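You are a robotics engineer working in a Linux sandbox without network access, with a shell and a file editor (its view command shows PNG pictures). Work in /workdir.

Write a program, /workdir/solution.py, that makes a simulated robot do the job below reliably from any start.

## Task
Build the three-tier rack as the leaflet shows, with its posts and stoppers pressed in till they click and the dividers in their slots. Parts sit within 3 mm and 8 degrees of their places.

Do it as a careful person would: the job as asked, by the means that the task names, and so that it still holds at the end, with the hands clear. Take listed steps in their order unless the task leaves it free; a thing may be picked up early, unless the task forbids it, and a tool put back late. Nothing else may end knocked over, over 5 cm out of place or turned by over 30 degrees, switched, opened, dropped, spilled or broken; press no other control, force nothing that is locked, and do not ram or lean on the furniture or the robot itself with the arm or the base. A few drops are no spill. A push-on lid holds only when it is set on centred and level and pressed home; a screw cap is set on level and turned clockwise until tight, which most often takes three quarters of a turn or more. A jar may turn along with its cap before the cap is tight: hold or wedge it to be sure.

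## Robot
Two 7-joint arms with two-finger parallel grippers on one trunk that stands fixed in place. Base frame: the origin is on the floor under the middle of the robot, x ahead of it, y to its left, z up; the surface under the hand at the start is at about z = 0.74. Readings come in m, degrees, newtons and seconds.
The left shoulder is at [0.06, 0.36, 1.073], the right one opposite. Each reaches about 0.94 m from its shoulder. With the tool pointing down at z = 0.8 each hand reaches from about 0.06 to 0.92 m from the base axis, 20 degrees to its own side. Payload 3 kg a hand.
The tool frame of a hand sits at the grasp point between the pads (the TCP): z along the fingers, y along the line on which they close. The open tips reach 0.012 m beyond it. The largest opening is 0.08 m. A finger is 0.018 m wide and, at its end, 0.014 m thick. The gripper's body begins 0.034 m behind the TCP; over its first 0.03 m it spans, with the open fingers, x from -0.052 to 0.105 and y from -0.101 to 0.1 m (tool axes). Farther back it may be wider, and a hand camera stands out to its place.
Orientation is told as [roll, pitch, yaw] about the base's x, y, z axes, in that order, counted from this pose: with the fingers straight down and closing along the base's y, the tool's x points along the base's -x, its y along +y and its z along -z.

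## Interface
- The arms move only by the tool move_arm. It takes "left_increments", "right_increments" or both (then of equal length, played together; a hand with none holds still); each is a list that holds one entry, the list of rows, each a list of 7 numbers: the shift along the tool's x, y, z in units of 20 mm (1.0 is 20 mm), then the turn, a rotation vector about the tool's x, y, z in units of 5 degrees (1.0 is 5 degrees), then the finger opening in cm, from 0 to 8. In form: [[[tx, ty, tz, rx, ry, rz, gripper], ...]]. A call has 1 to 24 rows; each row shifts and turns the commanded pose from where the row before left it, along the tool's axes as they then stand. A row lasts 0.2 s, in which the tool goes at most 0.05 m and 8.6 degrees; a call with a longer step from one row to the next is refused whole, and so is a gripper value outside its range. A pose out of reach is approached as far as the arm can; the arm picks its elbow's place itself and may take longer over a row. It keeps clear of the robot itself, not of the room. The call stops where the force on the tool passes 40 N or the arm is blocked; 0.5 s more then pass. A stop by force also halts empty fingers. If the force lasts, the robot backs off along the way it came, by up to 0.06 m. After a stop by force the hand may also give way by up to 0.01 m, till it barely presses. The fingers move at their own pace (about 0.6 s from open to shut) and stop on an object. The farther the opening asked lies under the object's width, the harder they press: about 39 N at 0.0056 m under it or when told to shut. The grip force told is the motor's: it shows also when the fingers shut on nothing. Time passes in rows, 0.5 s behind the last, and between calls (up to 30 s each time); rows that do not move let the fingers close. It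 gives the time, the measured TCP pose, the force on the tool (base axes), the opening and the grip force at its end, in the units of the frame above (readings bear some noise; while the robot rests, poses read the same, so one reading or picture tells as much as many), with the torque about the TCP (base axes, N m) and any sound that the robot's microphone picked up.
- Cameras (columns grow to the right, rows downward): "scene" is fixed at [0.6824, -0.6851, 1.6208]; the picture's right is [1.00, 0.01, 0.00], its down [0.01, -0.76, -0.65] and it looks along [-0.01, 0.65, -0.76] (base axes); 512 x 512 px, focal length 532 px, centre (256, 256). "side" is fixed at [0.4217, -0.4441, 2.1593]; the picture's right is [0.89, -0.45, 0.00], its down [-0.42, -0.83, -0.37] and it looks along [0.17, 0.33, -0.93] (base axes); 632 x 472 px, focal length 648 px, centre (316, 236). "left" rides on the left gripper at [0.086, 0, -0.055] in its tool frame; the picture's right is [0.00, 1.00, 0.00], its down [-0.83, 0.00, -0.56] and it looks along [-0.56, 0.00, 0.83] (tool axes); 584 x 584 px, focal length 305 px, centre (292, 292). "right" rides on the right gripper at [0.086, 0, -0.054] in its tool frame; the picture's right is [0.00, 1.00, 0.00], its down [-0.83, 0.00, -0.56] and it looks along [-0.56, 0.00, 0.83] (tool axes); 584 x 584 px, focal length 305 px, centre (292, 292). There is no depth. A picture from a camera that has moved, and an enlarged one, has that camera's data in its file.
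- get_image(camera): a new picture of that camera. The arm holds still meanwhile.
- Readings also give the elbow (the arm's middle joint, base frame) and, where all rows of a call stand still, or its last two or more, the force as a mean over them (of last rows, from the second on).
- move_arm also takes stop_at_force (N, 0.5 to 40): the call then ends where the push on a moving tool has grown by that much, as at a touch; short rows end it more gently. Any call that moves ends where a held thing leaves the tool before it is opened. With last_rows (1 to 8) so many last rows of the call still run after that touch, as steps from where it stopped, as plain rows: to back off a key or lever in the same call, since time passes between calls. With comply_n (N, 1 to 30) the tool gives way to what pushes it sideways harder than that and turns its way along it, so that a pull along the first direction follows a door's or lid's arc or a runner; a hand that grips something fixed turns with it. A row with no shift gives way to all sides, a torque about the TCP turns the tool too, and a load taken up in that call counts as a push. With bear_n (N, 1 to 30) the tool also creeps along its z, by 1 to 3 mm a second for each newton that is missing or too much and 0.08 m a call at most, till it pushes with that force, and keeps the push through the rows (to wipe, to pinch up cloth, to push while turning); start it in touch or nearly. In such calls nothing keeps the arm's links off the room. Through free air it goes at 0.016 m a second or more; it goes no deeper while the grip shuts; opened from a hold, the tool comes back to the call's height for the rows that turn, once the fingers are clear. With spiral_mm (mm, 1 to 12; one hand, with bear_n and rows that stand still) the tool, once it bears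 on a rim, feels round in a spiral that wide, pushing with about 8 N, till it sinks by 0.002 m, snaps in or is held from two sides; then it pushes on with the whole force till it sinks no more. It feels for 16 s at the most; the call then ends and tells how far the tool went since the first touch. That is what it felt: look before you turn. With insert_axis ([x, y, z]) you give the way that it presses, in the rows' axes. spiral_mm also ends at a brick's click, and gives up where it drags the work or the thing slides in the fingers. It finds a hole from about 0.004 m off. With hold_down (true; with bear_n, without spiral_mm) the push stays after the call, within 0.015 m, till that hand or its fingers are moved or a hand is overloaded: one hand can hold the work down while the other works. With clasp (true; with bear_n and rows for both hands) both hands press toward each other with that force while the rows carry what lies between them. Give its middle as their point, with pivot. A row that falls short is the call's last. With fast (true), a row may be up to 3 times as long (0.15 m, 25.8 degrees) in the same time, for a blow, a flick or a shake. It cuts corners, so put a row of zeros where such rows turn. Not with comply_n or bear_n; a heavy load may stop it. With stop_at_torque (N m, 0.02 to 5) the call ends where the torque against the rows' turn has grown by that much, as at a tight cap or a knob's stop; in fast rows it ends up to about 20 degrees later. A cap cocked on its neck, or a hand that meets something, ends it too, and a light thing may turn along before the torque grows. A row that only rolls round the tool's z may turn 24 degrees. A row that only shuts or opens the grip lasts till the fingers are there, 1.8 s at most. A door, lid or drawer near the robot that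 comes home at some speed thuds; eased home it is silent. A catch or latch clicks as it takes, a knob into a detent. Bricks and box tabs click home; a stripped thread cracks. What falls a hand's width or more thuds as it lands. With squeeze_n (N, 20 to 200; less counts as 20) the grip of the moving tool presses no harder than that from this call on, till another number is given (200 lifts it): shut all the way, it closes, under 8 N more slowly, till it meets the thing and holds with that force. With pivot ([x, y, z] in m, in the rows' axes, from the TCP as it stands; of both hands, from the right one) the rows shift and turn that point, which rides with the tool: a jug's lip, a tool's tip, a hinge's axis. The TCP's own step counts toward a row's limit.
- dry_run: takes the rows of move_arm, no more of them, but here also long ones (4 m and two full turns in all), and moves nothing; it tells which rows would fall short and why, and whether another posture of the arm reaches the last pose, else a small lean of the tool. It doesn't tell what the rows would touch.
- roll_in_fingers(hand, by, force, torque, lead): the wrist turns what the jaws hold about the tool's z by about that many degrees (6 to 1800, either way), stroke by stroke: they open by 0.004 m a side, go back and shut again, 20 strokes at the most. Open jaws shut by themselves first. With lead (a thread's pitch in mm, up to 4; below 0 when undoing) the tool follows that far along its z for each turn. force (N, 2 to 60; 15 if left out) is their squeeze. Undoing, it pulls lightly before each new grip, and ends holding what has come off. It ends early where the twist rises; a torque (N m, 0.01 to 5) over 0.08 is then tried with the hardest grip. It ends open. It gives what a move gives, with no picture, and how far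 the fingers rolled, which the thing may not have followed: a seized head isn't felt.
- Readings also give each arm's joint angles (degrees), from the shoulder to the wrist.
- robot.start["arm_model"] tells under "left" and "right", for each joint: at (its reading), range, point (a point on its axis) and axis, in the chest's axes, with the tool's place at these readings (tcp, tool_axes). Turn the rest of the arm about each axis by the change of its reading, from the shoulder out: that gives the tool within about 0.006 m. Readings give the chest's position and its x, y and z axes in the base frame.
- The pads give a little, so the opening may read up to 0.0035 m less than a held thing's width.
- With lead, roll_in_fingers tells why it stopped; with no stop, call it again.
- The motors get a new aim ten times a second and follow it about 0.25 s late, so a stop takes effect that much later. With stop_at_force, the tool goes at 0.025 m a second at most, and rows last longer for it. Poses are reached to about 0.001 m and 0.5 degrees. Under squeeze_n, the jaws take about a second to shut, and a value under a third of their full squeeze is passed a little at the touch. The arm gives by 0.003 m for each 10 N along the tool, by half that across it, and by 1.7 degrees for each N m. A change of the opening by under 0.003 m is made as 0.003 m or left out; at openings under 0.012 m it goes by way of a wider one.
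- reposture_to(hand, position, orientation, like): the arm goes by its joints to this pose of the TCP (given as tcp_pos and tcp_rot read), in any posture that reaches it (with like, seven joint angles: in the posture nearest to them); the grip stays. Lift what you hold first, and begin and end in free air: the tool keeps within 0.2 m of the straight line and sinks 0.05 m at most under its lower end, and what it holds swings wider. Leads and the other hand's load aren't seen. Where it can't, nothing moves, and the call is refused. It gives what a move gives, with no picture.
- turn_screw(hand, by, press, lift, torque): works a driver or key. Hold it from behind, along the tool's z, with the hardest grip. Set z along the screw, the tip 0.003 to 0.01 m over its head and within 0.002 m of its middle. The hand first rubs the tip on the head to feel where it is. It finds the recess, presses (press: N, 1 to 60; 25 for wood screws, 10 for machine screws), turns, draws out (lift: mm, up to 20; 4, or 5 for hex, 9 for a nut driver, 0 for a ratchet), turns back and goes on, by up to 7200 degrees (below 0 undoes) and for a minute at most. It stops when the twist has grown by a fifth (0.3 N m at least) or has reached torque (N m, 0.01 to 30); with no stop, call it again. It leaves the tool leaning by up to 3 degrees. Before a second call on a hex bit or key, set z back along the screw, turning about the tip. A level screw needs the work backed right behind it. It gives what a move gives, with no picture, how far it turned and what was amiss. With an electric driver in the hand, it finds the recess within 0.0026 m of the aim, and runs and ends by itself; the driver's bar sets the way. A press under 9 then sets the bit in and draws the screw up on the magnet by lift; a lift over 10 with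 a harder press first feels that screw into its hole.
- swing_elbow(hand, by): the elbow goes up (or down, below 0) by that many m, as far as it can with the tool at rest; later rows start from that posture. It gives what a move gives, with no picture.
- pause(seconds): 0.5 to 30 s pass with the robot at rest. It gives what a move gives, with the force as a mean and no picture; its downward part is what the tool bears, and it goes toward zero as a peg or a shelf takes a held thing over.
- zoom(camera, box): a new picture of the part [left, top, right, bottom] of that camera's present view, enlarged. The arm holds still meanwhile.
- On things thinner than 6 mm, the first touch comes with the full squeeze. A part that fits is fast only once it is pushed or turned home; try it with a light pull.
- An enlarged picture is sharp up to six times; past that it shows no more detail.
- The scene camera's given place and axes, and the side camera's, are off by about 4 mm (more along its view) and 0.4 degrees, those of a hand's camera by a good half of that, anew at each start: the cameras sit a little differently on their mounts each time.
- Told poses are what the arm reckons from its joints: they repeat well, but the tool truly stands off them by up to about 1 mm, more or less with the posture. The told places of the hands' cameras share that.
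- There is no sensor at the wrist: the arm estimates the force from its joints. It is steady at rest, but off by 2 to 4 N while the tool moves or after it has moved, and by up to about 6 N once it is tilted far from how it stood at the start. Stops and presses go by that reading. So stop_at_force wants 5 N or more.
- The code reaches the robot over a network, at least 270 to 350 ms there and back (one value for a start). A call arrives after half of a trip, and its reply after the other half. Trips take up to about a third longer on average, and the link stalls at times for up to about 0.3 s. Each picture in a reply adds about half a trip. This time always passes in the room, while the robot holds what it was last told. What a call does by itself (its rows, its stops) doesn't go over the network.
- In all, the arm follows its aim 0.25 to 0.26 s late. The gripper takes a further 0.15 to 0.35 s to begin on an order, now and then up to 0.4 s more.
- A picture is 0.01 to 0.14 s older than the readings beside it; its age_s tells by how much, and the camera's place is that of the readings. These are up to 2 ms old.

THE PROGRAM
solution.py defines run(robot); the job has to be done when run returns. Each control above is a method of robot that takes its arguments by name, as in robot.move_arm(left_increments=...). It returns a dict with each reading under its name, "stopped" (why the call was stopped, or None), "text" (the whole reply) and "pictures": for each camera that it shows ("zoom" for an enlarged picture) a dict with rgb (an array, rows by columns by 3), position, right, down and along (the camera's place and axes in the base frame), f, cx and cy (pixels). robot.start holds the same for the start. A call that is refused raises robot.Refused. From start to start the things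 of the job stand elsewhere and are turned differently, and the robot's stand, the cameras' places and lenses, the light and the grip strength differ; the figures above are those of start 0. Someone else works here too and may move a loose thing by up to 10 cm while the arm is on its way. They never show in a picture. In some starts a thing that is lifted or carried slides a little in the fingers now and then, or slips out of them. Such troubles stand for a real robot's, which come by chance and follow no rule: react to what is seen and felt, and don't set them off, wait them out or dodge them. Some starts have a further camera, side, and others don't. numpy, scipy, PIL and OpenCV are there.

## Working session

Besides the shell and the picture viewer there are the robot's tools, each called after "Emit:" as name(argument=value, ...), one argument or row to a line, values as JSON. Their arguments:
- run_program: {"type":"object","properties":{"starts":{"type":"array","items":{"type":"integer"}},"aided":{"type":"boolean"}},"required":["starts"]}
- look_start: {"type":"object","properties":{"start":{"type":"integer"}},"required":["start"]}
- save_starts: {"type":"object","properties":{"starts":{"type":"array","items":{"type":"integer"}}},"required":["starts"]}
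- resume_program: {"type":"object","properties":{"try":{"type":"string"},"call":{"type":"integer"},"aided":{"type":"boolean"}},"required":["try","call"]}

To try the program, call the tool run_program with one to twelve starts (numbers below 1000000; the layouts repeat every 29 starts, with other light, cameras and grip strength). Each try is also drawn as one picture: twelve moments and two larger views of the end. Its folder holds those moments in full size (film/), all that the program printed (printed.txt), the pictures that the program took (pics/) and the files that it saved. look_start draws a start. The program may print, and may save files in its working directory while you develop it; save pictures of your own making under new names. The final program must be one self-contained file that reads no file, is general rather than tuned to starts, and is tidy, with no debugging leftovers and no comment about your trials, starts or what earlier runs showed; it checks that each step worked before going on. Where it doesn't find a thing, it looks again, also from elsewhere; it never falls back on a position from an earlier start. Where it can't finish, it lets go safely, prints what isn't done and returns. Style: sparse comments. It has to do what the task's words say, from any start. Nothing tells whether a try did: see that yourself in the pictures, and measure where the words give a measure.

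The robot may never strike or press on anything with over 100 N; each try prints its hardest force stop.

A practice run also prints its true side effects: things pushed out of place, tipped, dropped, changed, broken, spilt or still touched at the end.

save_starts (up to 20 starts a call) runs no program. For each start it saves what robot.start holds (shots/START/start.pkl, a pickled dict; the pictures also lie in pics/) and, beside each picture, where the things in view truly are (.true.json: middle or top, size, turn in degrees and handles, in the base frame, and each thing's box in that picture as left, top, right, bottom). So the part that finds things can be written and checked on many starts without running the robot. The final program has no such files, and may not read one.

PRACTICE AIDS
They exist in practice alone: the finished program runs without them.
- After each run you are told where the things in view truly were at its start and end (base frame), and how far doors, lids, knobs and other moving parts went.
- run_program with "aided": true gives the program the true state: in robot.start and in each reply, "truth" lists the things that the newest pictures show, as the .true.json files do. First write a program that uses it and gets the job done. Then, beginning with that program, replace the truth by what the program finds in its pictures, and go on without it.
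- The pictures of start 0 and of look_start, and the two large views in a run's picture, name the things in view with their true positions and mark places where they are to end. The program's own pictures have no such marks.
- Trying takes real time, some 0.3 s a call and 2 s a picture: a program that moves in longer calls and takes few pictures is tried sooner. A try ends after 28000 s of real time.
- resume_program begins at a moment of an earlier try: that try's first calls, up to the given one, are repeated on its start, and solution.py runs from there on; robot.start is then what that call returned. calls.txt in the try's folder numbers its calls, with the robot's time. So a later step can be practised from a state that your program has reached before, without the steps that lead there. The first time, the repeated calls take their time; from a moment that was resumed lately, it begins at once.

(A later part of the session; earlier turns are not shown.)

```bash
cd /workdir && for s in 135 140 134 132; do echo "=== $s"; grep -v '^      t' runs/028_start$s/log.txt | grep -v -E 'inspect|watch|aim|down to|pressed to|seated|picture v...._insp' | cut -c1-150 | awk '/STEP stopper/{f=1} f' | head -60; done
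```

```text
=== 135
STEP stopper teal [0.8519 0.0918 0.9854]
pick white stopper at [ 0.6183 -0.1341  0.76  ] left cost 2.50 (0.6162 -0.1301 0.7626 -61.8 0.0 0.0)
   confirm white stopper 0.88 moved [2.9, 3.0, 1.4] lean 87 turn 0.2
   picture v035_at_stopper
   grip (0.6190 -0.1271 0.7643 -61.6 0.0 0.0) 0.036 cost 3.72
   draw in inf False
   picture v036_insp_stopper
STEP stopper teal [0.8515 0.0909 0.9854]
pick white stopper at [ 0.5225 -0.1031  0.7512] left cost 4.20 (0.5225 -0.1046 0.7588 -91.6 0.0 0.0)
   confirm white stopper 0.86 moved [0.2, 1.3, 0.7] lean 92 turn 0.6
   picture v037_at_stopper
   grip (0.5227 -0.1033 0.7588 -91.1 0.0 0.0) 0.036 cost 4.22
   draw in inf False
   picture v038_insp_stopper
   picture v039_insp_stopper
STEP stopper teal [0.852  0.0921 0.9854]
relay stopper 336 [2.1, 2.2, 2.3, 2.3, 2.3, 2.5, 2.5, 2.7] 2.5
pick white stopper at [ 0.6686 -0.1568  0.7599] right cost 2.52 (0.6627 -0.1562 0.7690 -95.4 0.0 38.0)
   confirm white stopper 0.88 moved [0.0, -1.6, 0.4] lean 90 turn 0.5
   picture v040_at_stopper
   grip (0.6627 -0.1579 0.7702 -95.0 0.0 30.0) 0.038 cost 5.64
   confirm white stopper 0.87 moved [-0.6, 0.8, -2.5] lean 90 turn 0.2
   picture v041_at_stopper
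pick white stopper at [ 0.574  -0.2641  0.774 ] right cost 1.70 (0.5746 -0.2627 0.7801 70.2 0.0 45.0)
   confirm white stopper 0.88 moved [1.0, -0.5, -1.3] lean 89 turn -0.1
   picture v042_at_stopper
   grip (0.5755 -0.2632 0.7801 70.1 0.0 45.0) 0.036 cost 2.14
   draw in 1.5 (0.7197 -0.2598 0.8100 70.1 0.1 0.0)
   picture v043_insp_stopper
STEP stopper teal [0.8512 0.0927 0.9854]
relay stopper 336 [3.0, 3.1, 3.1, 3.3, 3.4, 3.4, 3.5, 3.5] 5.6
pick white stopper at [ 0.5578 -0.0297  0.7601] left cost 5.63 (0.5526 -0.0244 0.7627 2.0 0.0 0.0)
   confirm white stopper 0.00 moved [0.0, 0.0, 0.0] lean 89 turn 0.0
   picture v044_at_stopper
search [ 0.5578 -0.0297] {'tray': 0, 'post': 0, 'divider': 0, 'stopper': 1}
   stray stopper 1022 [0.6913 0.2156 0.8932] [68.0, 92.0, 84.0] 0.08 [0.6964 0.2057 0.8908] lean 99
   stray stopper 187 [ 0.6323 -0.0985  0.9319] [92.0, 40.0, 80.0] 0.19 [ 0.6293 -0.0872  0.9348] lean 43
   stray stopper 146 [0.6717 0.0674 0.8081] [72.0, 108.0, 104.0] 0.12 [0.6757 0.0612 0.809 ] lean 115
   stray stopper 85 [0.6255 0.1661 0.899 ] [36.0, 76.0, 44.0] 0.00 [0.6254 0.167  0.9   ] lean 1
   stray stopper 35 [ 0.7314 -0.0858  0.7706] [40.0, 20.0, 56.0] 0.50 [ 0.7471 -0.0793  0.761 ] lean 13
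   picture v045_search
search [ 0.7484 -0.0793] {'tray': 0, 'post': 0, 'divider': 0, 'stopper': 1}
   rack moved [0.4, -0.0, 0.0, 0.0, -0.0, 0.0]
   stray stopper 6901 [ 0.8978 -0.475   0.7674] [140.0, 152.0, 56.0] 0.00 [ 0.8939 -0.4835  0.7687] lean 90
   stray stopper 5055 [0.9587 0.4548 0.7703] [76.0, 160.0, 56.0] 0.00 [0.9543 0.4574 0.7702] lean 90
   stray stopper 798 [0.8828 0.3996 0.7697] [140.0, 116.0, 56.0] 0.12 [0.8828 0.4106 0.7702] lean 100
   stray stopper 280 [0.8097 0.1332 1.0585] [44.0, 40.0, 24.0] 0.11 [0.8047 0.1295 1.054 ] lean 95
   stray stopper 280 [ 0.9856 -0.2008  0.9329] [16.0, 96.0, 44.0] 0.10 [ 0.9912 -0.2072  0.9373] lean 38
   picture v046_search
search [0.6495 0.2501] {'tray': 0, 'post': 0, 'divider': 0, 'stopper': 1}
   stray stopper 6901 [ 0.8978 -0.475   0.7674] [140.0, 152.0, 56.0] 0.00 [ 0.8939 -0.4835  0.7687] lean 90
   stray stopper 6173 [0.9632 0.4895 0.7678] [76.0, 224.0, 56.0] 0.11 [0.9484 0.4919 0.7613] lean 97
   stray stopper 6099 [0.957  0.2985 0.9109] [96.0, 84.0, 112.0] 0.07 [0.945  0.2923 0.9015] lean 111
   stray stopper 2094 [0.7844 0.4784 0.7711] [60.0, 172.0, 56.0] 0.08 [0.7854 0.478  0.7666] lean 86
   stray stopper 1553 [0.9384 0.5862 0.7719] [48.0, 112.0, 48.0] 0.13 [0.9365 0.5883 0.7797] lean 55
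   picture v047_search
search [0.9365 0.5883] {'tray': 0, 'post': 0, 'divider': 0, 'stopper': 1}
   stray stopper 6901 [ 0.8978 -0.475   0.7674] [140.0, 152.0, 56.0] 0.00 [ 0.8939 -0.4835  0.7687] lean 90
   stray stopper 6099 [0.957  0.2985 0.9109] [96.0, 84.0, 112.0] 0.07 [0.945  0.2923 0.9015] lean 111
   stray stopper 3926 [0.939  0.5049 0.7618] [116.0, 112.0, 48.0] 0.06 [0.9389 0.504  0.7659] lean 140
=== 140
STEP stopper teal [ 0.8063 -0.1449  0.9854]
pick white stopper at [ 0.6241 -0.1644  0.7603] left cost 3.38 (0.6226 -0.1641 0.7657 -11.5 0.0 -30.0)
   confirm white stopper 0.79 moved [2.2, 3.6, 0.7] lean 90 turn -0.0
   picture v035_at_stopper
   grip (0.6219 -0.1599 0.7665 -11.6 0.0 -30.0) 0.036 cost 3.51
   draw in inf False
   picture v036_insp_stopper
STEP stopper teal [ 0.807  -0.1448  0.9854]
relay stopper 336 [2.3, 2.5, 2.6, 2.6, 2.6, 2.8, 2.8, 2.9] 3.4
pick white stopper at [ 0.5495 -0.2114  0.7603] left cost 3.44 (0.5437 -0.2130 0.7645 -74.5 0.0 -12.0)
   confirm white stopper 0.00 moved [0.0, 0.0, 0.0] lean 90 turn 0.0
   picture v037_at_stopper
search [ 0.5495 -0.2114] {'tray': 0, 'post': 0, 'divider': 0, 'stopper': 1}
   stray stopper 138 [ 0.6561 -0.0984  0.8432] [24.0, 96.0, 68.0] 0.26 [ 0.6647 -0.0907  0.8335] lean 103
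   stray stopper 23 [ 0.4544 -0.0824  0.7827] [20.0, 24.0, 32.0] 0.22 [ 0.4557 -0.0951  0.7951] lean 28
   stray stopper 20 [ 0.445  -0.1868  0.757 ] [4.0, 4.0, 40.0] 0.23 [ 0.435  -0.1807  0.7446] lean 20
   stray stopper 17 [ 0.6388 -0.1334  0.9187] [16.0, 28.0, 16.0] 0.28 [ 0.6402 -0.1373  0.9481] lean 11
   stray stopper 15 [ 0.6475 -0.1536  0.838 ] [20.0, 24.0, 32.0] 0.25 [ 0.6581 -0.1512  0.8285] lean 137
   picture v038_search
search [ 0.6402 -0.1373] {'tray': 0, 'post': 0, 'divider': 0, 'stopper': 1}
   rack moved [0.0, 0.0, 0.0, 0.0, 0.0, 0.0]
   confirm white stopper 0.89 moved [-0.9, 1.5, 0.0] lean 90 turn 0.1
   stray stopper 36 [ 0.6671 -0.0094  0.766 ] [4.0, 72.0, 52.0] 0.28 [0.6802 0.0055 0.7536] lean 93
   stray stopper 23 [ 0.455  -0.3247  0.7561] [16.0, 8.0, 40.0] 0.00 [ 0.4564 -0.3196  0.7567] lean 111
   stray stopper 17 [ 0.6626 -0.1529  0.7561] [20.0, 20.0, 20.0] 0.83 [ 0.6686 -0.1487  0.7557] lean 0
   stray stopper 17 [ 0.672  -0.1104  0.7519] [0.0, 40.0, 4.0] 0.15 [ 0.6797 -0.101   0.7528] lean 100
   picture v039_search
search [0.6307 0.1999] {'tray': 0, 'post': 0, 'divider': 0, 'stopper': 1}
   confirm white stopper 0.89 moved [2.5, 3.0, 1.0] lean 86 turn 0.5
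   stray stopper 381 [0.8285 0.1391 0.8764] [76.0, 28.0, 64.0] 0.00 [0.8294 0.1362 0.8784] lean 110
   stray stopper 311 [0.7037 0.37   0.7818] [100.0, 60.0, 56.0] 0.10 [0.7038 0.3746 0.7857] lean 109
   stray stopper 113 [0.9697 0.1309 0.8946] [12.0, 48.0, 36.0] 0.00 [0.9632 0.1234 0.8869] lean 72
   stray stopper 32 [0.5214 0.3206 0.7515] [12.0, 52.0, 24.0] 0.13 [0.5257 0.3203 0.7352] lean 141
   stray stopper 21 [0.5227 0.3846 0.7439] [28.0, 36.0, 8.0] 0.17 [0.5244 0.393  0.7292] lean 32
   picture v040_search
search [0.5259 0.3916] {'tray': 0, 'post': 0, 'divider': 0, 'stopper': 1}
   stray stopper 4728 [0.8243 0.4382 0.7701] [144.0, 120.0, 56.0] 0.00 [0.8222 0.4471 0.7701] lean 90
   stray stopper 381 [0.8285 0.1391 0.8764] [76.0, 28.0, 64.0] 0.00 [0.8294 0.1362 0.8784] lean 110
   stray stopper 113 [0.9697 0.1309 0.8946] [12.0, 48.0, 36.0] 0.00 [0.9632 0.1234 0.8869] lean 72
   stray stopper 77 [0.7399 0.4852 0.7653] [84.0, 16.0, 48.0] 0.00 [0.7409 0.4846 0.7657] lean 90
   stray stopper 18 [0.8071 0.0636 0.7729] [12.0, 8.0, 40.0] 0.56 [0.8047 0.0509 0.7678] lean 88
   picture v041_search
search [ 0.6443 -0.2999] {'tray': 0, 'post': 0, 'divider': 0, 'stopper': 1}
   stray stopper 4728 [0.8243 0.4382 0.7701] [144.0, 120.0, 56.0] 0.00 [0.8222 0.4471 0.7701] lean 90
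   stray stopper 381 [0.8285 0.1391 0.8764] [76.0, 28.0, 64.0] 0.00 [0.8294 0.1362 0.8784] lean 110
   stray stopper 118 [ 0.7291 -0.5229  0.7653] [56.0, 64.0, 52.0] 0.35 [ 0.7325 -0.5274  0.7617] lean 88
   stray stopper 113 [0.9697 0.1309 0.8946] [12.0, 48.0, 36.0] 0.00 [0.9632 0.1234 0.8869] lean 72
   stray stopper 96 [ 0.6768 -0.5255  0.7629] [28.0, 56.0, 44.0] 0.43 [ 0.6791 -0.5401  0.7512] lean 118
   picture v042_search
search [ 0.6791 -0.5401] {'tray': 0, 'post': 0, 'divider': 0, 'stopper': 1}
   stray stopper 15548 [ 0.8995 -0.5624  0.7645] [188.0, 144.0, 56.0] 0.00 [ 0.8988 -0.5632  0.7673] lean 90
   stray stopper 6845 [ 0.9533 -0.3947  0.8775] [108.0, 92.0, 180.0] 0.00 [ 0.9416 -0.3863  0.8628] lean 90
   stray stopper 4728 [0.8243 0.4382 0.7701] [144.0, 120.0, 56.0] 0.00 [0.8222 0.4471 0.7701] lean 90
   stray stopper 381 [0.8285 0.1391 0.8764] [76.0, 28.0, 64.0] 0.00 [0.8294 0.1362 0.8784] lean 110
   stray stopper 113 [0.9697 0.1309 0.8946] [12.0, 48.0, 36.0] 0.00 [0.9632 0.1234 0.8869] lean 72
   picture v043_search
search [0.8106 0.2048] {'tray': 0, 'post': 0, 'divider': 0, 'stopper': 1}
   confirm white stopper 0.93 moved [0.6, 0.7, -0.2] lean 89 turn -0.8
   stray stopper 15548 [ 0.8995 -0.5624  0.7645] [188.0, 144.0, 56.0] 0.00 [ 0.8988 -0.5632  0.7673] lean 90
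   stray stopper 10716 [0.8986 0.4672 0.7688] [192.0, 168.0, 56.0] 0.00 [0.8833 0.4736 0.7694] lean 90
=== 134
STEP stopper teal [ 0.8203 -0.1806  0.985 ]
pick white stopper at [ 0.6371 -0.0261  0.7768] right cost 2.46 (0.6328 -0.0246 0.7823 -20.1 0.0 -30.0)
   confirm white stopper 0.83 moved [1.9, -0.1, -0.5] lean 89 turn -0.2
   picture v039_at_stopper
   grip (0.6347 -0.0246 0.7819 -20.3 0.0 -30.0) 0.036 cost 2.51
   draw in inf False
   picture v040_insp_stopper
STEP stopper teal [ 0.8208 -0.1796  0.985 ]
relay stopper 336 [2.6, 2.7, 2.9, 2.9, 2.9, 2.9, 3.0, 3.0] 0.9
pick white stopper at [ 0.5817 -0.1387  0.7522] right cost 0.95 (0.5806 -0.1332 0.7548 11.4 0.0 0.0)
   confirm white stopper 0.88 moved [0.4, 0.4, -0.3] lean 72 turn -2.3
   picture v041_at_stopper
   confirm white stopper 0.89 moved [-0.1, 0.1, -0.1] lean 71 turn -0.2
   picture v042_at_stopper
   grip (0.5836 -0.1341 0.7597 -20.2 0.0 -12.0) 0.039 cost 7.24
TROUBLE the fingers missed the white stopper 
STEP stopper teal [ 0.8208 -0.1796  0.985 ]
relay stopper 336 [2.6, 2.7, 2.9, 2.9, 2.9, 2.9, 3.0, 3.0] 5.8
pick white stopper at [ 0.582  -0.1382  0.7518] left cost 5.75 (0.5775 -0.1327 0.7557 -185.2 0.0 12.0)
   confirm white stopper 0.25 moved [-22.5, -0.9, -0.6] lean 71 turn 98.8
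   picture v043_at_stopper
search [ 0.582  -0.1382] {'tray': 0, 'post': 0, 'divider': 0, 'stopper': 1}
   confirm white stopper 0.89 moved [0.3, -0.1, -0.0] lean 91 turn -0.2
   stray stopper 178 [ 0.6831 -0.2119  0.9219] [116.0, 28.0, 92.0] 0.20 [ 0.7032 -0.2036  0.9044] lean 63
   stray stopper 56 [0.6598 0.0632 0.8968] [36.0, 84.0, 48.0] 0.00 [0.6553 0.0659 0.8971] lean 2
   stray stopper 38 [0.6129 0.0189 0.9214] [32.0, 56.0, 32.0] 0.00 [0.6063 0.0278 0.916 ] lean 7
   stray stopper 22 [ 0.6715 -0.1958  0.9305] [24.0, 12.0, 48.0] 0.26 [ 0.6839 -0.1959  0.91  ] lean 103
   stray stopper 14 [ 0.6371 -0.0963  0.9177] [24.0, 20.0, 12.0] 0.24 [ 0.6505 -0.0829  0.9038] lean 102
   picture v044_search
search [ 0.6839 -0.1959] {'tray': 0, 'post': 0, 'divider': 0, 'stopper': 1}
   rack moved [0.0, 0.0, 0.0, 0.0, 0.0, 0.0]
   confirm white stopper 0.90 moved [0.0, 0.1, 1.4] lean 90 turn 0.5
   stray stopper 49 [ 0.731  -0.2555  0.9691] [36.0, 32.0, 64.0] 0.11 [ 0.7457 -0.2368  0.947 ] lean 87
   stray stopper 47 [0.6623 0.0685 0.8938] [24.0, 72.0, 40.0] 0.06 [0.6595 0.0723 0.8947] lean 4
   stray stopper 38 [ 0.8173 -0.1919  0.778 ] [20.0, 4.0, 60.0] 0.61 [ 0.8211 -0.1803  0.7577] lean 4
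   stray stopper 36 [ 0.7062 -0.2296  1.0069] [64.0, 16.0, 12.0] 0.00 [ 0.7071 -0.2308  1.0074] lean 90
   stray stopper 21 [ 0.7699 -0.211   1.0066] [24.0, 36.0, 20.0] 0.00 [ 0.769  -0.2105  1.0053] lean 90
   picture v045_search
search [0.7039 0.1696] {'tray': 0, 'post': 0, 'divider': 0, 'stopper': 1}
   confirm white stopper 0.88 moved [-2.5, -2.3, 1.1] lean 87 turn -0.7
   stray stopper 5413 [ 0.985  -0.6104  0.763 ] [104.0, 192.0, 56.0] 0.00 [ 0.9825 -0.6092  0.7665] lean 90
   stray stopper 4343 [0.9933 0.2476 0.8279] [124.0, 108.0, 116.0] 0.00 [0.9876 0.2548 0.8299] lean 90
   stray stopper 1395 [ 1.0189 -0.2298  0.8618] [68.0, 64.0, 88.0] 0.00 [ 1.0104 -0.2369  0.8679] lean 90
   stray stopper 136 [0.8043 0.3279 0.7739] [56.0, 48.0, 68.0] 0.07 [0.8047 0.342  0.7725] lean 137
   stray stopper 86 [ 0.8313 -0.077   0.9061] [40.0, 68.0, 28.0] 0.09 [ 0.853  -0.106   0.9026] lean 125
   picture v046_search
search [ 0.853 -0.106] {'tray': 0, 'post': 0, 'divider': 0, 'stopper': 1}
   rack moved [0.0, 0.0, 0.0, -0.0, 0.0, 0.0]
   stray stopper 10537 [0.9984 0.3162 0.8114] [120.0, 368.0, 228.0] 0.08 [0.9835 0.3303 0.8266] lean 144
   stray stopper 5413 [ 0.985  -0.6104  0.763 ] [104.0, 192.0, 56.0] 0.00 [ 0.9825 -0.6092  0.7665] lean 90
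   stray stopper 1459 [ 0.8739 -0.2517  0.9918] [92.0, 52.0, 68.0] 0.08 [ 0.8641 -0.241   0.9852] lean 101
   stray stopper 1282 [ 1.0229 -0.2279  0.8689] [48.0, 84.0, 92.0] 0.00 [ 1.0175 -0.231   0.8724] lean 90
   stray stopper 136 [0.8043 0.3279 0.7739] [56.0, 48.0, 68.0] 0.07 [0.8047 0.342  0.7725] lean 137
   picture v047_search
search [ 0.6973 -0.3304] {'tray': 0, 'post': 0, 'divider': 0, 'stopper': 1}
   stray stopper 8493 [1.0003 0.3031 0.8222] [120.0, 368.0, 228.0] 0.00 [0.9941 0.3256 0.8391] lean 90
   stray stopper 5376 [ 0.9857 -0.6132  0.7628] [104.0, 192.0, 56.0] 0.00 [ 0.9829 -0.6106  0.7664] lean 90
   stray stopper 2657 [ 1.0182 -0.2391  0.8922] [60.0, 100.0, 132.0] 0.00 [ 1.0121 -0.2406  0.8941] lean 90
   stray stopper 1587 [ 0.8751 -0.2524  0.9869] [92.0, 52.0, 112.0] 0.07 [ 0.871  -0.2552  0.9805] lean 80
   stray stopper 136 [0.8043 0.3279 0.7739] [56.0, 48.0, 68.0] 0.07 [0.8047 0.342  0.7725] lean 137
=== 132
STEP stopper teal [ 0.818  -0.1452  0.9849]
pick white stopper at [0.5835 0.0147 0.7766] left cost 1.71 (0.5824 0.0138 0.7820 -139.5 0.0 45.0)
   confirm white stopper 0.89 moved [0.2, 0.1, 0.0] lean 89 turn 0.1
   picture v039_at_stopper
   grip (0.5826 0.0138 0.7821 -139.4 0.0 45.0) 0.036 cost 1.71
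   draw in inf False
   picture v040_insp_stopper
STEP stopper teal [ 0.8178 -0.1447  0.9849]
pick white stopper at [0.5436 0.0365 0.7526] left cost 2.87 (0.5373 0.0349 0.7583 -166.0 0.0 30.0)
   confirm white stopper 0.81 moved [-0.0, -0.5, 0.1] lean 93 turn 4.9
   picture v041_at_stopper
   grip (0.5374 0.0339 0.7595 -161.0 0.0 30.0) 0.036 cost 3.41
   draw in inf False
   picture v042_insp_stopper
   picture v043_insp_stopper
STEP stopper teal [ 0.816  -0.1437  0.9849]
relay stopper 336 [2.4, 2.4, 2.4, 2.5, 2.7, 2.7, 2.8, 2.8] 4.9
pick white stopper at [ 0.6107 -0.1893  0.7603] left cost 4.95 (0.6144 -0.1859 0.7653 42.5 0.0 -22.0)
   confirm white stopper 0.81 moved [3.1, -3.3, 0.2] lean 90 turn -0.1
   picture v044_at_stopper
   confirm white stopper 0.89 moved [0.2, -0.2, 0.2] lean 90 turn 0.1
   picture v045_at_stopper
   grip (0.6166 -0.1885 0.7632 57.5 0.0 0.0) 0.029 cost 6.69
   confirm white stopper 0.89 moved [-0.1, -0.4, 0.3] lean 89 turn -14.9
   picture v046_at_stopper
pick white stopper at [0.6088 0.1608 0.7768] right cost 1.97 (0.6076 0.1616 0.7822 145.1 0.0 45.0)
   confirm white stopper 0.88 moved [-0.4, 0.2, 0.2] lean 89 turn -0.1
   picture v047_at_stopper
   grip (0.6072 0.1618 0.7825 145.0 0.0 45.0) 0.036 cost 1.99
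   draw in inf False
   picture v048_insp_stopper
STEP stopper teal [ 0.8167 -0.1448  0.9849]
work free white stopper 19 [(3.0, [-0.0, -150.0]), (3.1, [-28.5, -106.3]), (5.0, [-38.8, -144.9]), (8.6, [-0.0, -110.0]), (8.8, [-18.1, -67.6]), (9.2,
work free white stopper 19 [(3.0, [-0.0, -150.0]), (3.1, [-28.5, -106.3]), (5.0, [-38.8, -144.9]), (8.6, [-0.0, -110.0]), (8.8, [-18.1, -67.6]), (9.2,
TROUBLE no stopper can be brought to its place 
STEP stopper teal [ 0.8167 -0.1448  0.9849]
work free white stopper 19 [(3.0, [-0.0, -150.0]), (3.1, [-28.5, -106.3]), (5.0, [-38.8, -144.9]), (8.6, [-0.0, -110.0]), (8.8, [-18.1, -67.6]), (9.2,
work free white stopper 19 [(3.0, [-0.0, -150.0]), (3.1, [-28.5, -106.3]), (5.0, [-38.8, -144.9]), (8.6, [-0.0, -110.0]), (8.8, [-18.1, -67.6]), (9.2,
TROUBLE no stopper can be brought to its place 
STEP stopper teal [ 0.8167 -0.1448  0.9849]
work free white stopper 19 [(3.0, [-0.0, -150.0]), (3.1, [-28.5, -106.3]), (5.0, [-38.8, -144.9]), (8.6, [-0.0, -110.0]), (8.8, [-18.1, -67.6]), (9.2,
work free white stopper 19 [(3.0, [-0.0, -150.0]), (3.1, [-28.5, -106.3]), (5.0, [-38.8, -144.9]), (8.6, [-0.0, -110.0]), (8.8, [-18.1, -67.6]), (9.2,
TROUBLE no stopper can be brought to its place 
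   picture v049_review
   confirm lavender tray 0.88 moved [0.3, -0.0, 0.1] lean 0 turn -0.1
   confirm white stopper 0.64 moved [0.1, -0.7, 1.5] lean 94 turn -4.2
STEP stopper teal [ 0.8169 -0.1449  0.985 ]
work free white stopper 19 [(2.0, [-38.8, -144.9]), (2.5, [-0.0, -150.0]), (8.6, [-0.0, -110.0]), (8.8, [-18.1, -67.6]), (8.9, [-28.5, -106.3]), (9.1,
work free white stopper 19 [(2.0, [-38.8, -144.9]), (2.5, [-0.0, -150.0]), (8.6, [-0.0, -110.0]), (8.8, [-18.1, -67.6]), (8.9, [-28.5, -106.3]), (9.1,
TROUBLE no stopper can be brought to its place 
STEP stopper teal [ 0.8169 -0.1449  0.985 ]
work free white stopper 19 [(2.0, [-38.8, -144.9]), (2.5, [-0.0, -150.0]), (8.6, [-0.0, -110.0]), (8.8, [-18.1, -67.6]), (8.9, [-28.5, -106.3]), (9.1,
work free white stopper 19 [(2.0, [-38.8, -144.9]), (2.5, [-0.0, -150.0]), (8.6, [-0.0, -110.0]), (8.8, [-18.1, -67.6]), (8.9, [-28.5, -106.3]), (9.1,
TROUBLE no stopper can be brought to its place 
STEP stopper teal [ 0.8169 -0.1449  0.985 ]
work free white stopper 19 [(2.0, [-38.8, -144.9]), (2.5, [-0.0, -150.0]), (8.6, [-0.0, -110.0]), (8.8, [-18.1, -67.6]), (8.9, [-28.5, -106.3]), (9.1,
work free white stopper 19 [(2.0, [-38.8, -144.9]), (2.5, [-0.0, -150.0]), (8.6, [-0.0, -110.0]), (8.8, [-18.1, -67.6]), (8.9, [-28.5, -106.3]), (9.1,
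TROUBLE no stopper can be brought to its place 
   picture v050_review
   confirm lavender tray 0.84 moved [-0.3, 0.3, 0.0] lean 0 turn 0.1
```

```bash
cd /workdir && cat src/50_planning.py; cat t_why.py; ls runs/028_start132 | tr '\n' ' '
```

```text
BODY = np.vstack([solid.cloud(0.01) for solid in PALM + WRIST[:2]] + [solid.cloud(0.014) for solid in WRIST[2:]])
FINGERS = np.array([solid.cloud(0.003) for solid in fingers(0.0)])
CLOUDS = {kind: np.vstack([solid.cloud(0.012 if kind == 'tray' else 0.006) for solid in solids])
          for kind, solids in SHAPES.items()}
PITCHES = (0, -12, 12, -22, 22, -30, 30, -38, 38, -45, 45)
SLACK = 5 * MM
LIFT = 0.02
LIKENESS = np.array([20, 20, 20, 0.05, 0, 0.05])


def finger_cloud(opening, stride=1):
    shift = np.multiply.outer(opening, [[0, 0.5, 0]])
    return np.concatenate([FINGERS[0, ::stride] - shift, FINGERS[1, ::stride] + shift], -2)


def hand_cloud(opening, held=None, hold=None):
    return np.vstack([BODY, finger_cloud(opening, 5)] + ([apply(hold, CLOUDS[held.kind])] if held else []))


def carried(stances, cloud):
    tools = frames(stances)
    return cloud @ tools[:, :3, :3].transpose(0, 2, 1) + tools[:, None, :3, 3]


class Room:
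    """The heights of everything on the table, grown by several margins. The hand comes and goes from above."""

    def __init__(self, bench, things):
        self.top = bench.heights(things)
        unknown = np.abs(FLOOR[..., 1] - bench.kit.pose[1, 3]) > 0.43 if bench.kit else True
        self.tight = cv2.dilate(self.top, disc(0.002))
        # A fingertip may brush a loose stopper, which gives way.
        fixed = bench.heights([thing for thing in things if thing not in bench.loose('stopper')])
        self.firm = np.maximum(cv2.dilate(fixed, disc(0.002)), cv2.erode(self.top, disc(0.002)))
        self.snug = cv2.dilate(self.top, disc(0.006))
        self.wide = cv2.dilate(np.maximum(self.top, np.float32(TABLE + 0.1) * unknown), disc(0.018))
        # A lost tray may lie on top of anything.
        self.wide += 0.08 * bool(bench.kit and bench.missing('tray'))
        self.broad = cv2.dilate(self.top, np.ones((61, 61), np.uint8))
        self.known = {}

    @staticmethod
    def sunk(level, points):
        return (level[cell_of(points)] - points[..., 2]).max(-1)

    def sift(self, arm, stances, openings, costs, slack):
        """The numbers of the stances that pass a quick test for room, the cheapest first."""
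        order = np.argsort(costs)[:np.isfinite(costs).sum()]
        for batch in np.split(order, range(60, len(order), 300)) if len(order) else ():
            tips = carried(stances[batch], finger_cloud(openings[batch], 13))
            depth = np.maximum(self.sunk(self.firm, tips), self.sunk(self.snug, carried(stances[batch], BODY[::9])))
            yield from batch[(depth < slack) & (self.sunk(self.broad, arm.forearm(stances[batch])) < -0.07)]

    def crowding(self, stance, opening):
        """How far the hand has to be raised from a stance so as not to touch, and how cramped it then is."""
        key = (opening, *np.rint(stance * (1e4, 1e4, 1e4, 5, 5, 5)))
            tips, body = carried(stance, finger_cloud(opening))[0], carried(stance, BODY)[0]
            rise = max(self.sunk(self.firm, tips) + 0.8 * MM, self.sunk(self.snug, body) + 3 * MM, 0)
            self.known[key] = rise, (300 * rise + 2 * (self.sunk(self.tight, tips) > rise)
                                     + 0.4 * ramp(self.sunk(self.snug, tips) - rise, 0, 0.006)
                                     + 0.8 * ramp(self.sunk(self.wide, body) - rise, -0.012, 0.02))

    def in_sight(self, camera, point):
        line = point + unit(camera - point) * np.arange(0.03, np.linalg.norm(camera - point), 0.005)[:, None]
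        return self.sunk(self.tight, line) < 0

    def route(self, arm, start, goal, cloud, level=False):
        """The corners of a path that goes up, across within reach, and down."""
        path = paced([start, goal], 0.01, 3)
        if len(path) <= 3:
            return [path]
        along = np.linspace(0, 1, len(path))
        if not level:
            path[:, 5] *= 1 - ramp(abs(goal[3] - start[3]), 40, 120) * np.minimum(1.3 * np.sin(np.pi * along), 1)
        low, free = path[:, 2].copy(), ramp(np.minimum(along, 1 - along) * len(path), 0, 4)
        gaps = np.abs(along[:, None] - along) * len(path)
        for _ in range(4):
            stretch, roll, bend, *_ = arm.posture(path)
            # A straight wrist could flip over, so the hand points more nearly down there.
            straight = np.maximum(ramp(bend, 16, 8), ramp(roll, 100, 130)) * (not level)
            path[:, 5] *= 1 - 0.5 * np.max(straight - 0.12 * gaps, axis=1) * free
            excess = np.max(np.maximum(stretch - 0.695, 0) - 0.004 * gaps, axis=1) * free
            path[:, :2] -= 1.1 * excess[:, None] * unit(path[:, :2] - arm.shoulder[:2])
            need = path[:, 2] + np.maximum(self.sunk(self.wide, carried(path, cloud)) + LIFT,
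                                           self.sunk(self.broad, arm.forearm(path)) + 0.08)
            need = np.maximum(np.max(need - 0.012 * np.maximum(gaps - 2, 0), axis=1), low)
            path[:, 2] = np.minimum(np.maximum.accumulate(need), np.maximum.accumulate(need[::-1])[::-1])
        return [np.array([start, path[0]]), path, np.array([path[-1], goal])]


def sweep(legs, step):
    """Rows' stances along the legs of a route, which keep its corners."""
    pieces = [paced(leg, step)[1:] for leg in legs if np.abs(leg[-1] - leg[0]).max() > 1e-5]
    return np.vstack([legs[0][:1], *pieces, legs[-1][-1:]])


def backed(stance, distance):
    """A stance drawn back along the fingers."""
    return stance - np.pad(distance * frames(stance)[0, :3, 2], (0, 3))


def pinches(frame, points, opening, pitches=PITCHES):
    """Grips that close along a frame's y at these points of it (mm, with a cost), either way round."""
    for (*point, cost), turn, pitch in itertools.product(points, (0, 180), pitches):
        yield stance_of(frame @ frames([*np.multiply(point, MM), turn, 0, pitch])[0], 0.0), opening, cost


def overhang(pitch):
    """How far the fingers reach below the grasp point."""
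    return 0.012 * np.cos(pitch * DEG) + 0.009 * abs(np.sin(pitch * DEG))


def fan(thing, points, yaws, opening):
    """Grips on a round part at these points and yaws at every pitch, with the fingertips above its underside."""
    for ((x, y, z), cost), yaw, pitch in itertools.product(points, yaws, PITCHES):
        rise = 0 if thing.upright else max(overhang(pitch) + 1.6 * MM - RADIUS[thing.kind], 0)
        yield np.array([x, y, z + rise, yaw, 0, pitch]), opening, cost


def grips(thing):
    """Ways to take hold of a thing that leave it as it lies: the stance, the opening and a cost."""
    if thing.kind == 'tray':
        for turn, wall, cost in ((0, 61.5, 0), (180, 61.5, 0), (90, 91.5, 0.4), (270, 91.5, 0.4)):
            for opening in (0.022,) if lean(thing.pose) < 5 else (0.03, 0.04, 0.05):
                point = (0, wall, 30, cost + 20 * (opening - 0.022))
                yield from pinches(thing.pose @ flat(0, 0, 0, turn), [point], opening)
    elif thing.kind == 'divider':
        yield from pinches(thing.pose, [(x, 0, 32, abs(x) / 40) for x in range(-30, 31, 15)], 0.02)
    else:
        heights = {('post', True): ((69, 0), (74, 0.3)), ('post', False): ((62, 0), (50, 0.3), (72, 0.4), (40, 1)),
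                   ('stopper', True): ((28, 0), (31, 0.5)),
                   ('stopper', False): ((24, 0), (27, 0.15), (29, 0.4), (31, 0.8))}[thing.kind, thing.upright]
        bearing = heading(thing.pose[:3, 2])
        yield from fan(thing, [(apply(thing.pose, UP * height * MM), cost) for height, cost in heights],
                       range(0, 360, 15) if thing.upright else (bearing, bearing + 180), 2 * RADIUS[thing.kind] + 0.014)


def seizes(thing):
    """Grips on a part that only have to get it off its place. A stopper may turn between the pads."""
    if thing.upright or thing.kind == 'tray':
        yield from grips(thing)
    elif thing.kind == 'divider':
        face = thing.pose @ pose(0.02 * UP, spin([-np.sign(thing.pose[2, 1]) * 90 * DEG, 0, 0]))
        for (opening, cost), pitch in itertools.product(((0.05, 0), (0.046, 1)), PITCHES[:7]):
            points = [(side * x, 0, overhang(pitch) / MM - 2, cost + abs(x - 40) / 20 + abs(pitch) / 12)
                      for side in (-1, 1) for x in (30, 40, 50)]
            yield from pinches(face, points, opening, [pitch])
    else:
        middle, bearing = thing.middle, heading(thing.pose[:3, 2])
        offsets = (-0.005, 0, 0.005) if thing.kind == 'stopper' else np.arange(-0.04, 0.041, 0.01)
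        for turn in range(0, 360, 15 if thing.kind == 'stopper' else 180):
            frame = flat(*middle, bearing + turn)
            slope = (frame[:3, 0] @ thing.pose[:3, 2]) * thing.pose[2, 2]
            across = apply(inverse(frame) @ thing.pose, CLOUDS[thing.kind])[:, 1]
            awkward = 1.5 * abs(np.sin(2 * turn * DEG)) + 0.5 * abs(np.sin(turn * DEG))
            for play, cost in ((0.011, awkward), (0.005, awkward + 0.5)):
                points = [(apply(frame, (x, (across.min() + across.max()) / 2, slope * x)),
                           cost + 0.6 * abs(x) / offsets[-1]) for x in offsets]
                yield from fan(thing, points, [bearing + turn], np.ptp(across) + play)


def presses(thing):
    """Ways to rest the shut fingers on a part that lies: the stances and their costs."""
    cloud, long = apply(thing.pose, CLOUDS[thing.kind]), thing.pose[:3, 0 if thing.kind == 'divider' else 2]
    turns = np.array([(0, 0, 0, yaw, 0, pitch) for yaw in range(0, 360, 15) for pitch in PITCHES], float)
    edges = np.column_stack([-0.009 * np.sign(turns[:, 5]), np.tile((0, 0.012), (len(turns), 1))])
    turns[:, :3] = -(frames(turns)[:, :3, :3] @ edges[..., None])[..., 0]
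    stances, costs = [], []
    alongs = (0, -0.006, 0.006) if thing.kind == 'stopper' else (0, -0.02, 0.02, -0.035, 0.035)
    for along, aside in itertools.product(alongs, (0, -0.004, 0.004)):
        point = thing.middle + along * long + aside * unit(np.cross(UP, long))
        point[2] = cloud[np.linalg.norm(cloud[:, :2] - point[:2], axis=1) < 0.01, 2].max()
        stances.append(turns + np.pad(point, (0, 3)))
        costs.append(np.full(len(turns), 30 * abs(along) + 200 * abs(aside)))
    return np.vstack(stances), np.concatenate(costs)


def dragged(arm, thing, shift, room):
    """The cost and the stance of the best press with which an arm can drag a part this far."""
    stances, costs = presses(thing)
    stances, shift = arm.unwound(stances), np.pad(shift, (0, 3))
    costs = costs + np.maximum(arm.strain(stances, 0.05), arm.strain(stances + shift, 0.05))
    best = np.inf, None
    for k in room.sift(arm, stances, np.zeros(len(costs)), costs, MM):
        if costs[k] >= best[0]:
            break
        path = paced([stances[k], stances[k] + shift], 0.015)
        rise, cost = np.max([room.crowding(stance, 0.0) for stance in path], axis=0)
        if rise < MM and costs[k] + cost < best[0] and room.sunk(room.broad, arm.forearm(path)).max() < -0.07:
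            best = costs[k] + cost, stances[k]
    return best


def squared(thing, yaw):
    """The pose that a round part takes when the pads turn it square to them."""
    if thing.upright:
        return thing.pose @ flat(0, 0, 0, yaw - heading(thing.pose[:3, 0]))
    bearing = heading(-thing.pose[:3, 2])
    return lying(thing.kind, thing.middle, bearing + wrap(yaw - bearing, 180), lean(thing.pose)).pose


def alike(kind, goal, cost=0.0):
    """Goals that look the same as this one."""
    return [(goal @ flat(0, 0, 0, turn), cost) for turn in (range(0, 360, 15) if kind in RADIUS else (0, 180))]


def setting(arm, hold, opening, goals, room, yaw, limit=np.inf, slack=0.0):
    """The cost, stance and goal of the best way to set down what is held like this."""
    targets, costs = (np.array(values) for values in zip(*goals))
    stances = arm.unwound(stance_of(targets @ inverse(hold), 0.0))
    costs = costs + arm.strain(stances, 0.06) + np.abs(stances[:, 3] - yaw) / 300
    best = limit, None, None
    for k in room.sift(arm, stances, np.full(len(goals), opening), np.where(costs < limit, costs, np.inf), slack):
        if costs[k] >= best[0]:
            break
        rise, cost = room.crowding(stances[k], opening)
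        if rise <= slack and costs[k] + cost + 1000 * rise < best[0]:
            best = costs[k] + cost + 1000 * rise, stances[k], targets[k]
    return best


@dataclass
class Plan:
    cost: float
    arm: Arm
    thing: Thing
    ways: object
    pick: np.ndarray
    opening: float
    goals: list


def planned(arm, thing, ways, goals, before, after, near=None, limit=np.inf, extra=0.0):
    """The best of these ways for an arm to take a thing in one room, and to set it at one of the goals in another."""
    picks, openings, costs = (np.array(values) for values in zip(*ways(thing)))
    picks = arm.unwound(picks)
    costs = costs + extra + arm.strain(picks, 0.1 if thing.kind == 'post' else 0.05)
    if near is not None:
        costs = costs + np.minimum(np.abs(picks - near) @ LIKENESS, 1.5)
    for failed in thing.failed:
        costs = costs + 3 * ramp(np.abs(picks - failed) @ LIKENESS, 2, 0)
    best, least = None, min(cost for _, cost in goals) if goals else 0
    for k in before.sift(arm, picks, openings, costs, SLACK):
        if costs[k] + least >= limit:
            break
        rise, cost = before.crowding(picks[k], openings[k])
        pick, cost = raised(picks[k], rise), costs[k] + cost if rise < SLACK else np.inf
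        if goals and cost + least < limit:
            turns = thing.kind in RADIUS and abs(frames(pick)[0, :3, 1] @ thing.pose[:3, 2]) < 0.77
            hold = inverse(frames(pick)[0]) @ (squared(thing, pick[3]) if turns else thing.pose)
            rest, place, _ = setting(arm, hold, openings[k], goals, after, pick[3], limit - cost)
            cost = np.inf if place is None else cost + rest
        if cost < limit:
            best, limit = Plan(cost, arm, thing, ways, pick, openings[k], goals), cost
    return best


def handover(giver, goals, room):
    """How a divider held by its edges can pass to the other hand: both stances, and its pose in that hand."""
    taker, body = giver.other, PALM + WRIST + fingers(0.056)
    reach = np.vstack([hand_cloud(0.02) - UP * back for back in (0, 0.02, 0.05)])
    holds = []
    for hold in (giver.hold, giver.hold @ pose(0.04 * UP, DOWN)):
        for stance, opening, cost in grips(Thing('divider', 'yellow', np.eye(4))):
            grip = frames(stance)[0]
            points = apply(hold @ grip, reach)
            gap = min((points @ solid.planes[:, :3].T + solid.planes[:, 3]).max(1).min() for solid in body)
            if gap > 5 * MM:
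                cost += setting(taker, inverse(grip), opening, goals, room, 0.0)[0] + 2 * ramp(gap, 0.015, 0.005)
                holds.append((hold @ grip, inverse(grip), cost))
    best, limit = None, np.inf
    for x, z, yaw, roll in itertools.product((0.5, 0.58), (1.0, 1.15) * bool(holds), range(0, 360, 30), (-45, 45)):
        mine = giver.unwound(np.array([x, 0, z, yaw, roll, 0.0]))
        tools = frames(mine)[0] @ np.array([entry[0] for entry in holds])
        stances = taker.unwound(stance_of(tools, 0.0))
        costs = giver.strain(mine) + taker.strain(stances) + [entry[2] for entry in holds] + 2 * z
        costs[tools[:, 2, 2] > -0.4] = np.inf
        k = np.argmin(costs)
        if costs[k] < limit:
            hands = [apply(tool, hand_cloud(0.06)) for tool in (frames(mine)[0], tools[k])]
            apart = np.linalg.norm(giver.forearm(mine)[0][:, None] - taker.forearm(stances[k])[0], axis=2).min()
            if (apart > 0.22 and giver.sign * (hands[0][:, 1].mean() - hands[1][:, 1].mean()) > 0.05
                    and room.sunk(room.wide, np.vstack(hands)) < -2 * LIFT):
                best, limit = (mine, stances[k], holds[k][1]), costs[k]
    note('   handover', len(holds), round(float(limit), 2), best and (st(best[0]), st(best[1]), twist(best[2])))  #D
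    return best
from dev import *
import time,sys,os
G=src(); globals().update(G)
job,shots=undump('/workdir/'+sys.argv[1]); kind=sys.argv[2]
os.chdir("/tmp"); open("log.txt","w")
room=job.room()
for g in job.bench.loose(kind):
  if len(sys.argv)>3 and g.colour!=sys.argv[3]: continue
  print(g,g.middle,lean(g.pose),g.pose[2,:3])
  for arm in job.arms:
    P,O,C=(np.array(v) for v in zip(*seizes(g))); P=arm.unwound(P); S=arm.strain(P,0.05)
    ok=np.isfinite(S)
    T=room.sunk(room.firm,carried(P,finger_cloud(O,1))); B=room.sunk(room.snug,carried(P,BODY)); fa=room.sunk(room.broad,arm.forearm(P))<-0.07
    print(arm.side,len(P),ok.sum(),(ok&(T<SLACK)).sum(),(ok&(B<SLACK)).sum(),(ok&fa).sum())
    for k in np.argsort(np.maximum(T,B)+(~ok))[:6]: print('   ',st(P[k]),round(S[k],1),mm([T[k],B[k]]),fa[k])
calls.txt film film.png insp006.pkl insp009.pkl insp012.pkl insp014.pkl insp016.pkl insp018.pkl insp020.pkl insp023.pkl insp025.pkl insp027.pkl insp029.pkl insp031.pkl insp034.pkl insp037.pkl insp040.pkl insp042.pkl insp043.pkl insp048.pkl job0035.pkl job0168.pkl job0210.pkl job0259.pkl job0300.pkl job0342.pkl job0376.pkl job0417.pkl job0465.pkl job0516.pkl job0561.pkl job0597.pkl job0633.pkl job0665.pkl job0712.pkl job0766.pkl job0820.pkl job0930.pkl log.txt pics printed.txt search003_1.pkl solution.py trouble0125.pkl trouble0930.pkl trouble0962.pkl trouble0996.pkl v001_at_stopper.jpg v002_at_stopper.jpg v003_at_stopper.jpg v004_search.jpg v005_at_divider.jpg v006_insp_divider.jpg v007_done_divider.jpg v008_at_divider.jpg v009_insp_divider.jpg v010_done_divider.jpg v011_at_post.jpg v012_insp_post.jpg v013_at_post.jpg v014_insp_post.jpg v015_at_post.jpg v016_insp_post.jpg v017_at_post.jpg v018_insp_post.jpg v019_at_tray.jpg v020_insp_tray.jpg v021_done_tray.jpg v022_at_post.jpg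 v023_insp_post.jpg v024_at_post.jpg v025_insp_post.jpg v026_at_post.jpg v027_insp_post.jpg v028_at_post.jpg v029_insp_post.jpg v030_at_tray.jpg v031_insp_tray.jpg v032_done_tray.jpg v033_at_divider.jpg v034_insp_divider.jpg v035_done_divider.jpg v036_at_divider.jpg v037_insp_divider.jpg v038_done_divider.jpg v039_at_stopper.jpg v040_insp_stopper.jpg v041_at_stopper.jpg v042_insp_stopper.jpg v043_insp_stopper.jpg v044_at_stopper.jpg v045_at_stopper.jpg v046_at_stopper.jpg v047_at_stopper.jpg v048_insp_stopper.jpg v049_review.jpg v050_review.jpg 
```

View /workdir/runs/028_start132/v004_search.jpg

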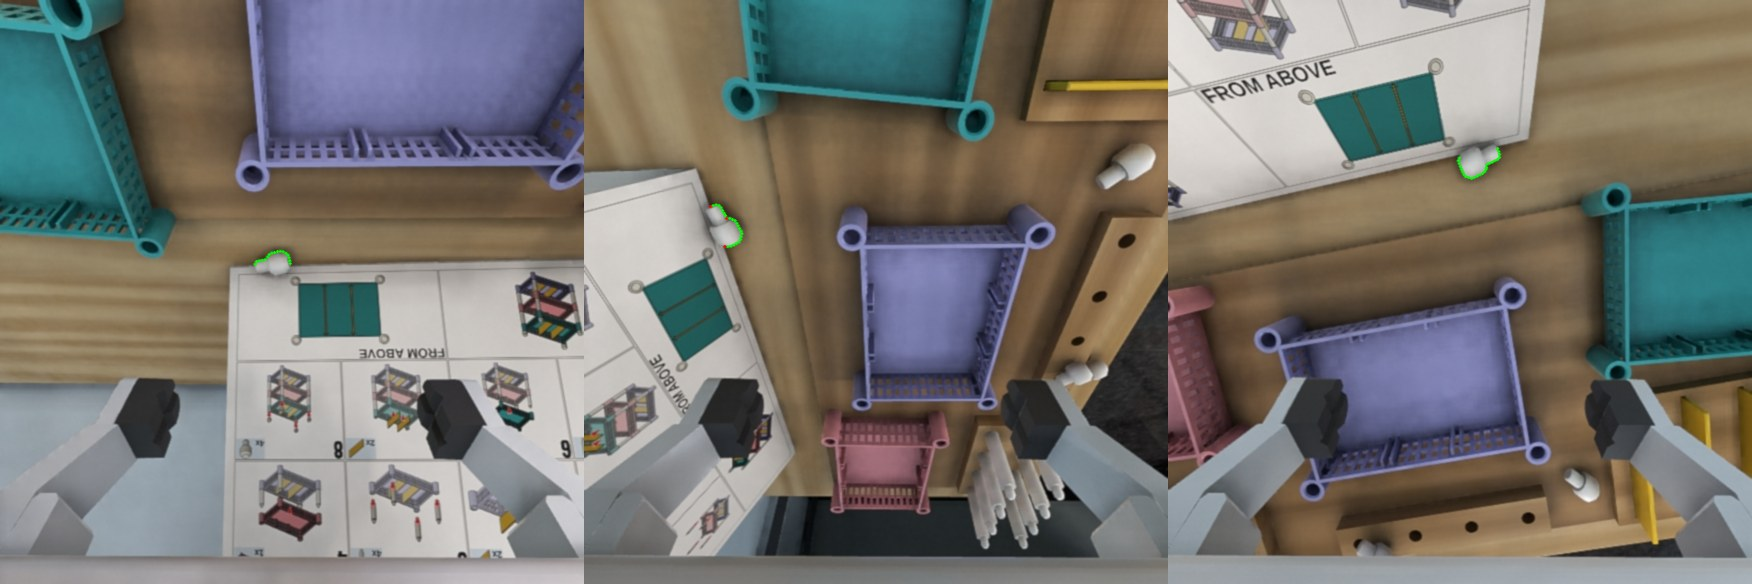

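```bash
cd /workdir && ls runs/028_start132/pics | head -40 | tr '\n' ' '; head -70 runs/028_start132/calls.txt | cut -c1-110; python3 t_why.py runs/028_start132/trouble0125.pkl stopper | tail -15
```

```text
000_left.json 000_left.png 000_right.json 000_right.png 000_scene.json 000_scene.png 000_side.json 000_side.png 002_left.json 002_left.png 004_right.json 004_right.png 007_left.json 007_left.png 011_left.json 011_left.png 013_left.json 013_left.png 016_right.json 016_right.png 020_right.json 020_right.png 022_right.json 022_right.png 025_right.json 025_right.png 032_left.json 032_left.png 053_left.json 053_left.png 060_right.json 060_right.png 066_right.json 066_right.png 070_right.json 070_right.png 073_right.json 073_right.png 078_right.json 078_right.png 1 1.5 s move_arm
2 1.8 s get_image
3 3.8 s move_arm
4 4.1 s get_image
5 7.9 s move_arm
6 8.2 s get_image
7 12.4 s move_arm
8 14.1 s reposture_to
9 14.4 s get_image
10 18.6 s move_arm
11 18.9 s get_image
12 21.3 s move_arm
13 21.6 s get_image
14 25.9 s move_arm
15 27.2 s reposture_to
16 27.5 s get_image
17 31.8 s move_arm
18 32.1 s get_image
19 35.0 s move_arm
20 35.3 s get_image
21 50.1 s move_arm
22 51.7 s move_arm
23 57.4 s move_arm
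24 59.2 s move_arm
25 59.5 s get_image
26 61.6 s move_arm
27 62.9 s move_arm
28 63.9 s move_arm
29 66.1 s move_arm
30 67.5 s move_arm
31 69.2 s move_arm
32 72.5 s move_arm
33 74.7 s reposture_to
34 76.2 s reposture_to
35 77.3 s move_arm
36 80.0 s move_arm
37 81.4 s move_arm
38 83.1 s move_arm
39 84.3 s move_arm
40 85.7 s move_arm
41 86.0 s get_image
42 92.8 s move_arm
43 98.4 s move_arm
44 100.9 s move_arm
45 102.5 s reposture_to
46 102.8 s get_image
47 109.0 s move_arm
48 111.6 s move_arm
49 113.2 s reposture_to
50 114.6 s reposture_to
51 114.9 s get_image
52 119.0 s move_arm
53 120.5 s reposture_to
54 120.8 s get_image
55 125.1 s move_arm
56 125.4 s get_image
57 134.9 s move_arm
58 136.6 s move_arm
59 138.1 s reposture_to
60 138.4 s get_image
61 140.3 s move_arm
62 141.5 s move_arm
63 142.6 s move_arm
64 144.8 s move_arm
65 146.2 s move_arm
66 147.9 s move_arm
67 150.7 s move_arm
68 155.2 s move_arm
69 156.8 s reposture_to
70 158.0 s reposture_to
white stopper [ 0.9281 -0.1334  0.7501] 92.02520372259926 [ 0.9994  0.0031 -0.0353]
left 1584 0 0 0 0
    (0.9247 -0.1405 0.7557 -165.6 0.0 38.0) inf [2.9, -1.8] False
    (0.9247 -0.1405 0.7556 -165.6 0.0 30.0) inf [5.0, -3.0] True
    (0.9247 -0.1405 0.7556 -165.6 0.0 30.0) inf [5.0, -3.0] True
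    (0.9247 -0.1405 0.7557 -165.6 0.0 38.0) inf [6.0, -1.8] False
    (0.9247 -0.1405 0.7544 14.4 0.0 -12.0) inf [6.5, 8.5] True
    (0.9247 -0.1405 0.7544 14.4 0.0 -12.0) inf [6.5, 8.5] True
right 1584 0 0 0 0
    (0.9247 -0.1405 0.7557 194.4 0.0 38.0) inf [2.9, -1.8] True
    (0.9247 -0.1405 0.7556 194.4 0.0 30.0) inf [5.0, -3.0] True
    (0.9247 -0.1405 0.7556 194.4 0.0 30.0) inf [5.0, -3.0] True
    (0.9247 -0.1405 0.7557 194.4 0.0 38.0) inf [6.0, -1.8] True
    (0.9247 -0.1405 0.7544 14.4 0.0 -12.0) inf [6.5, 8.5] True
    (0.9247 -0.1405 0.7544 14.4 0.0 -12.0) inf [6.5, 8.5] True
```

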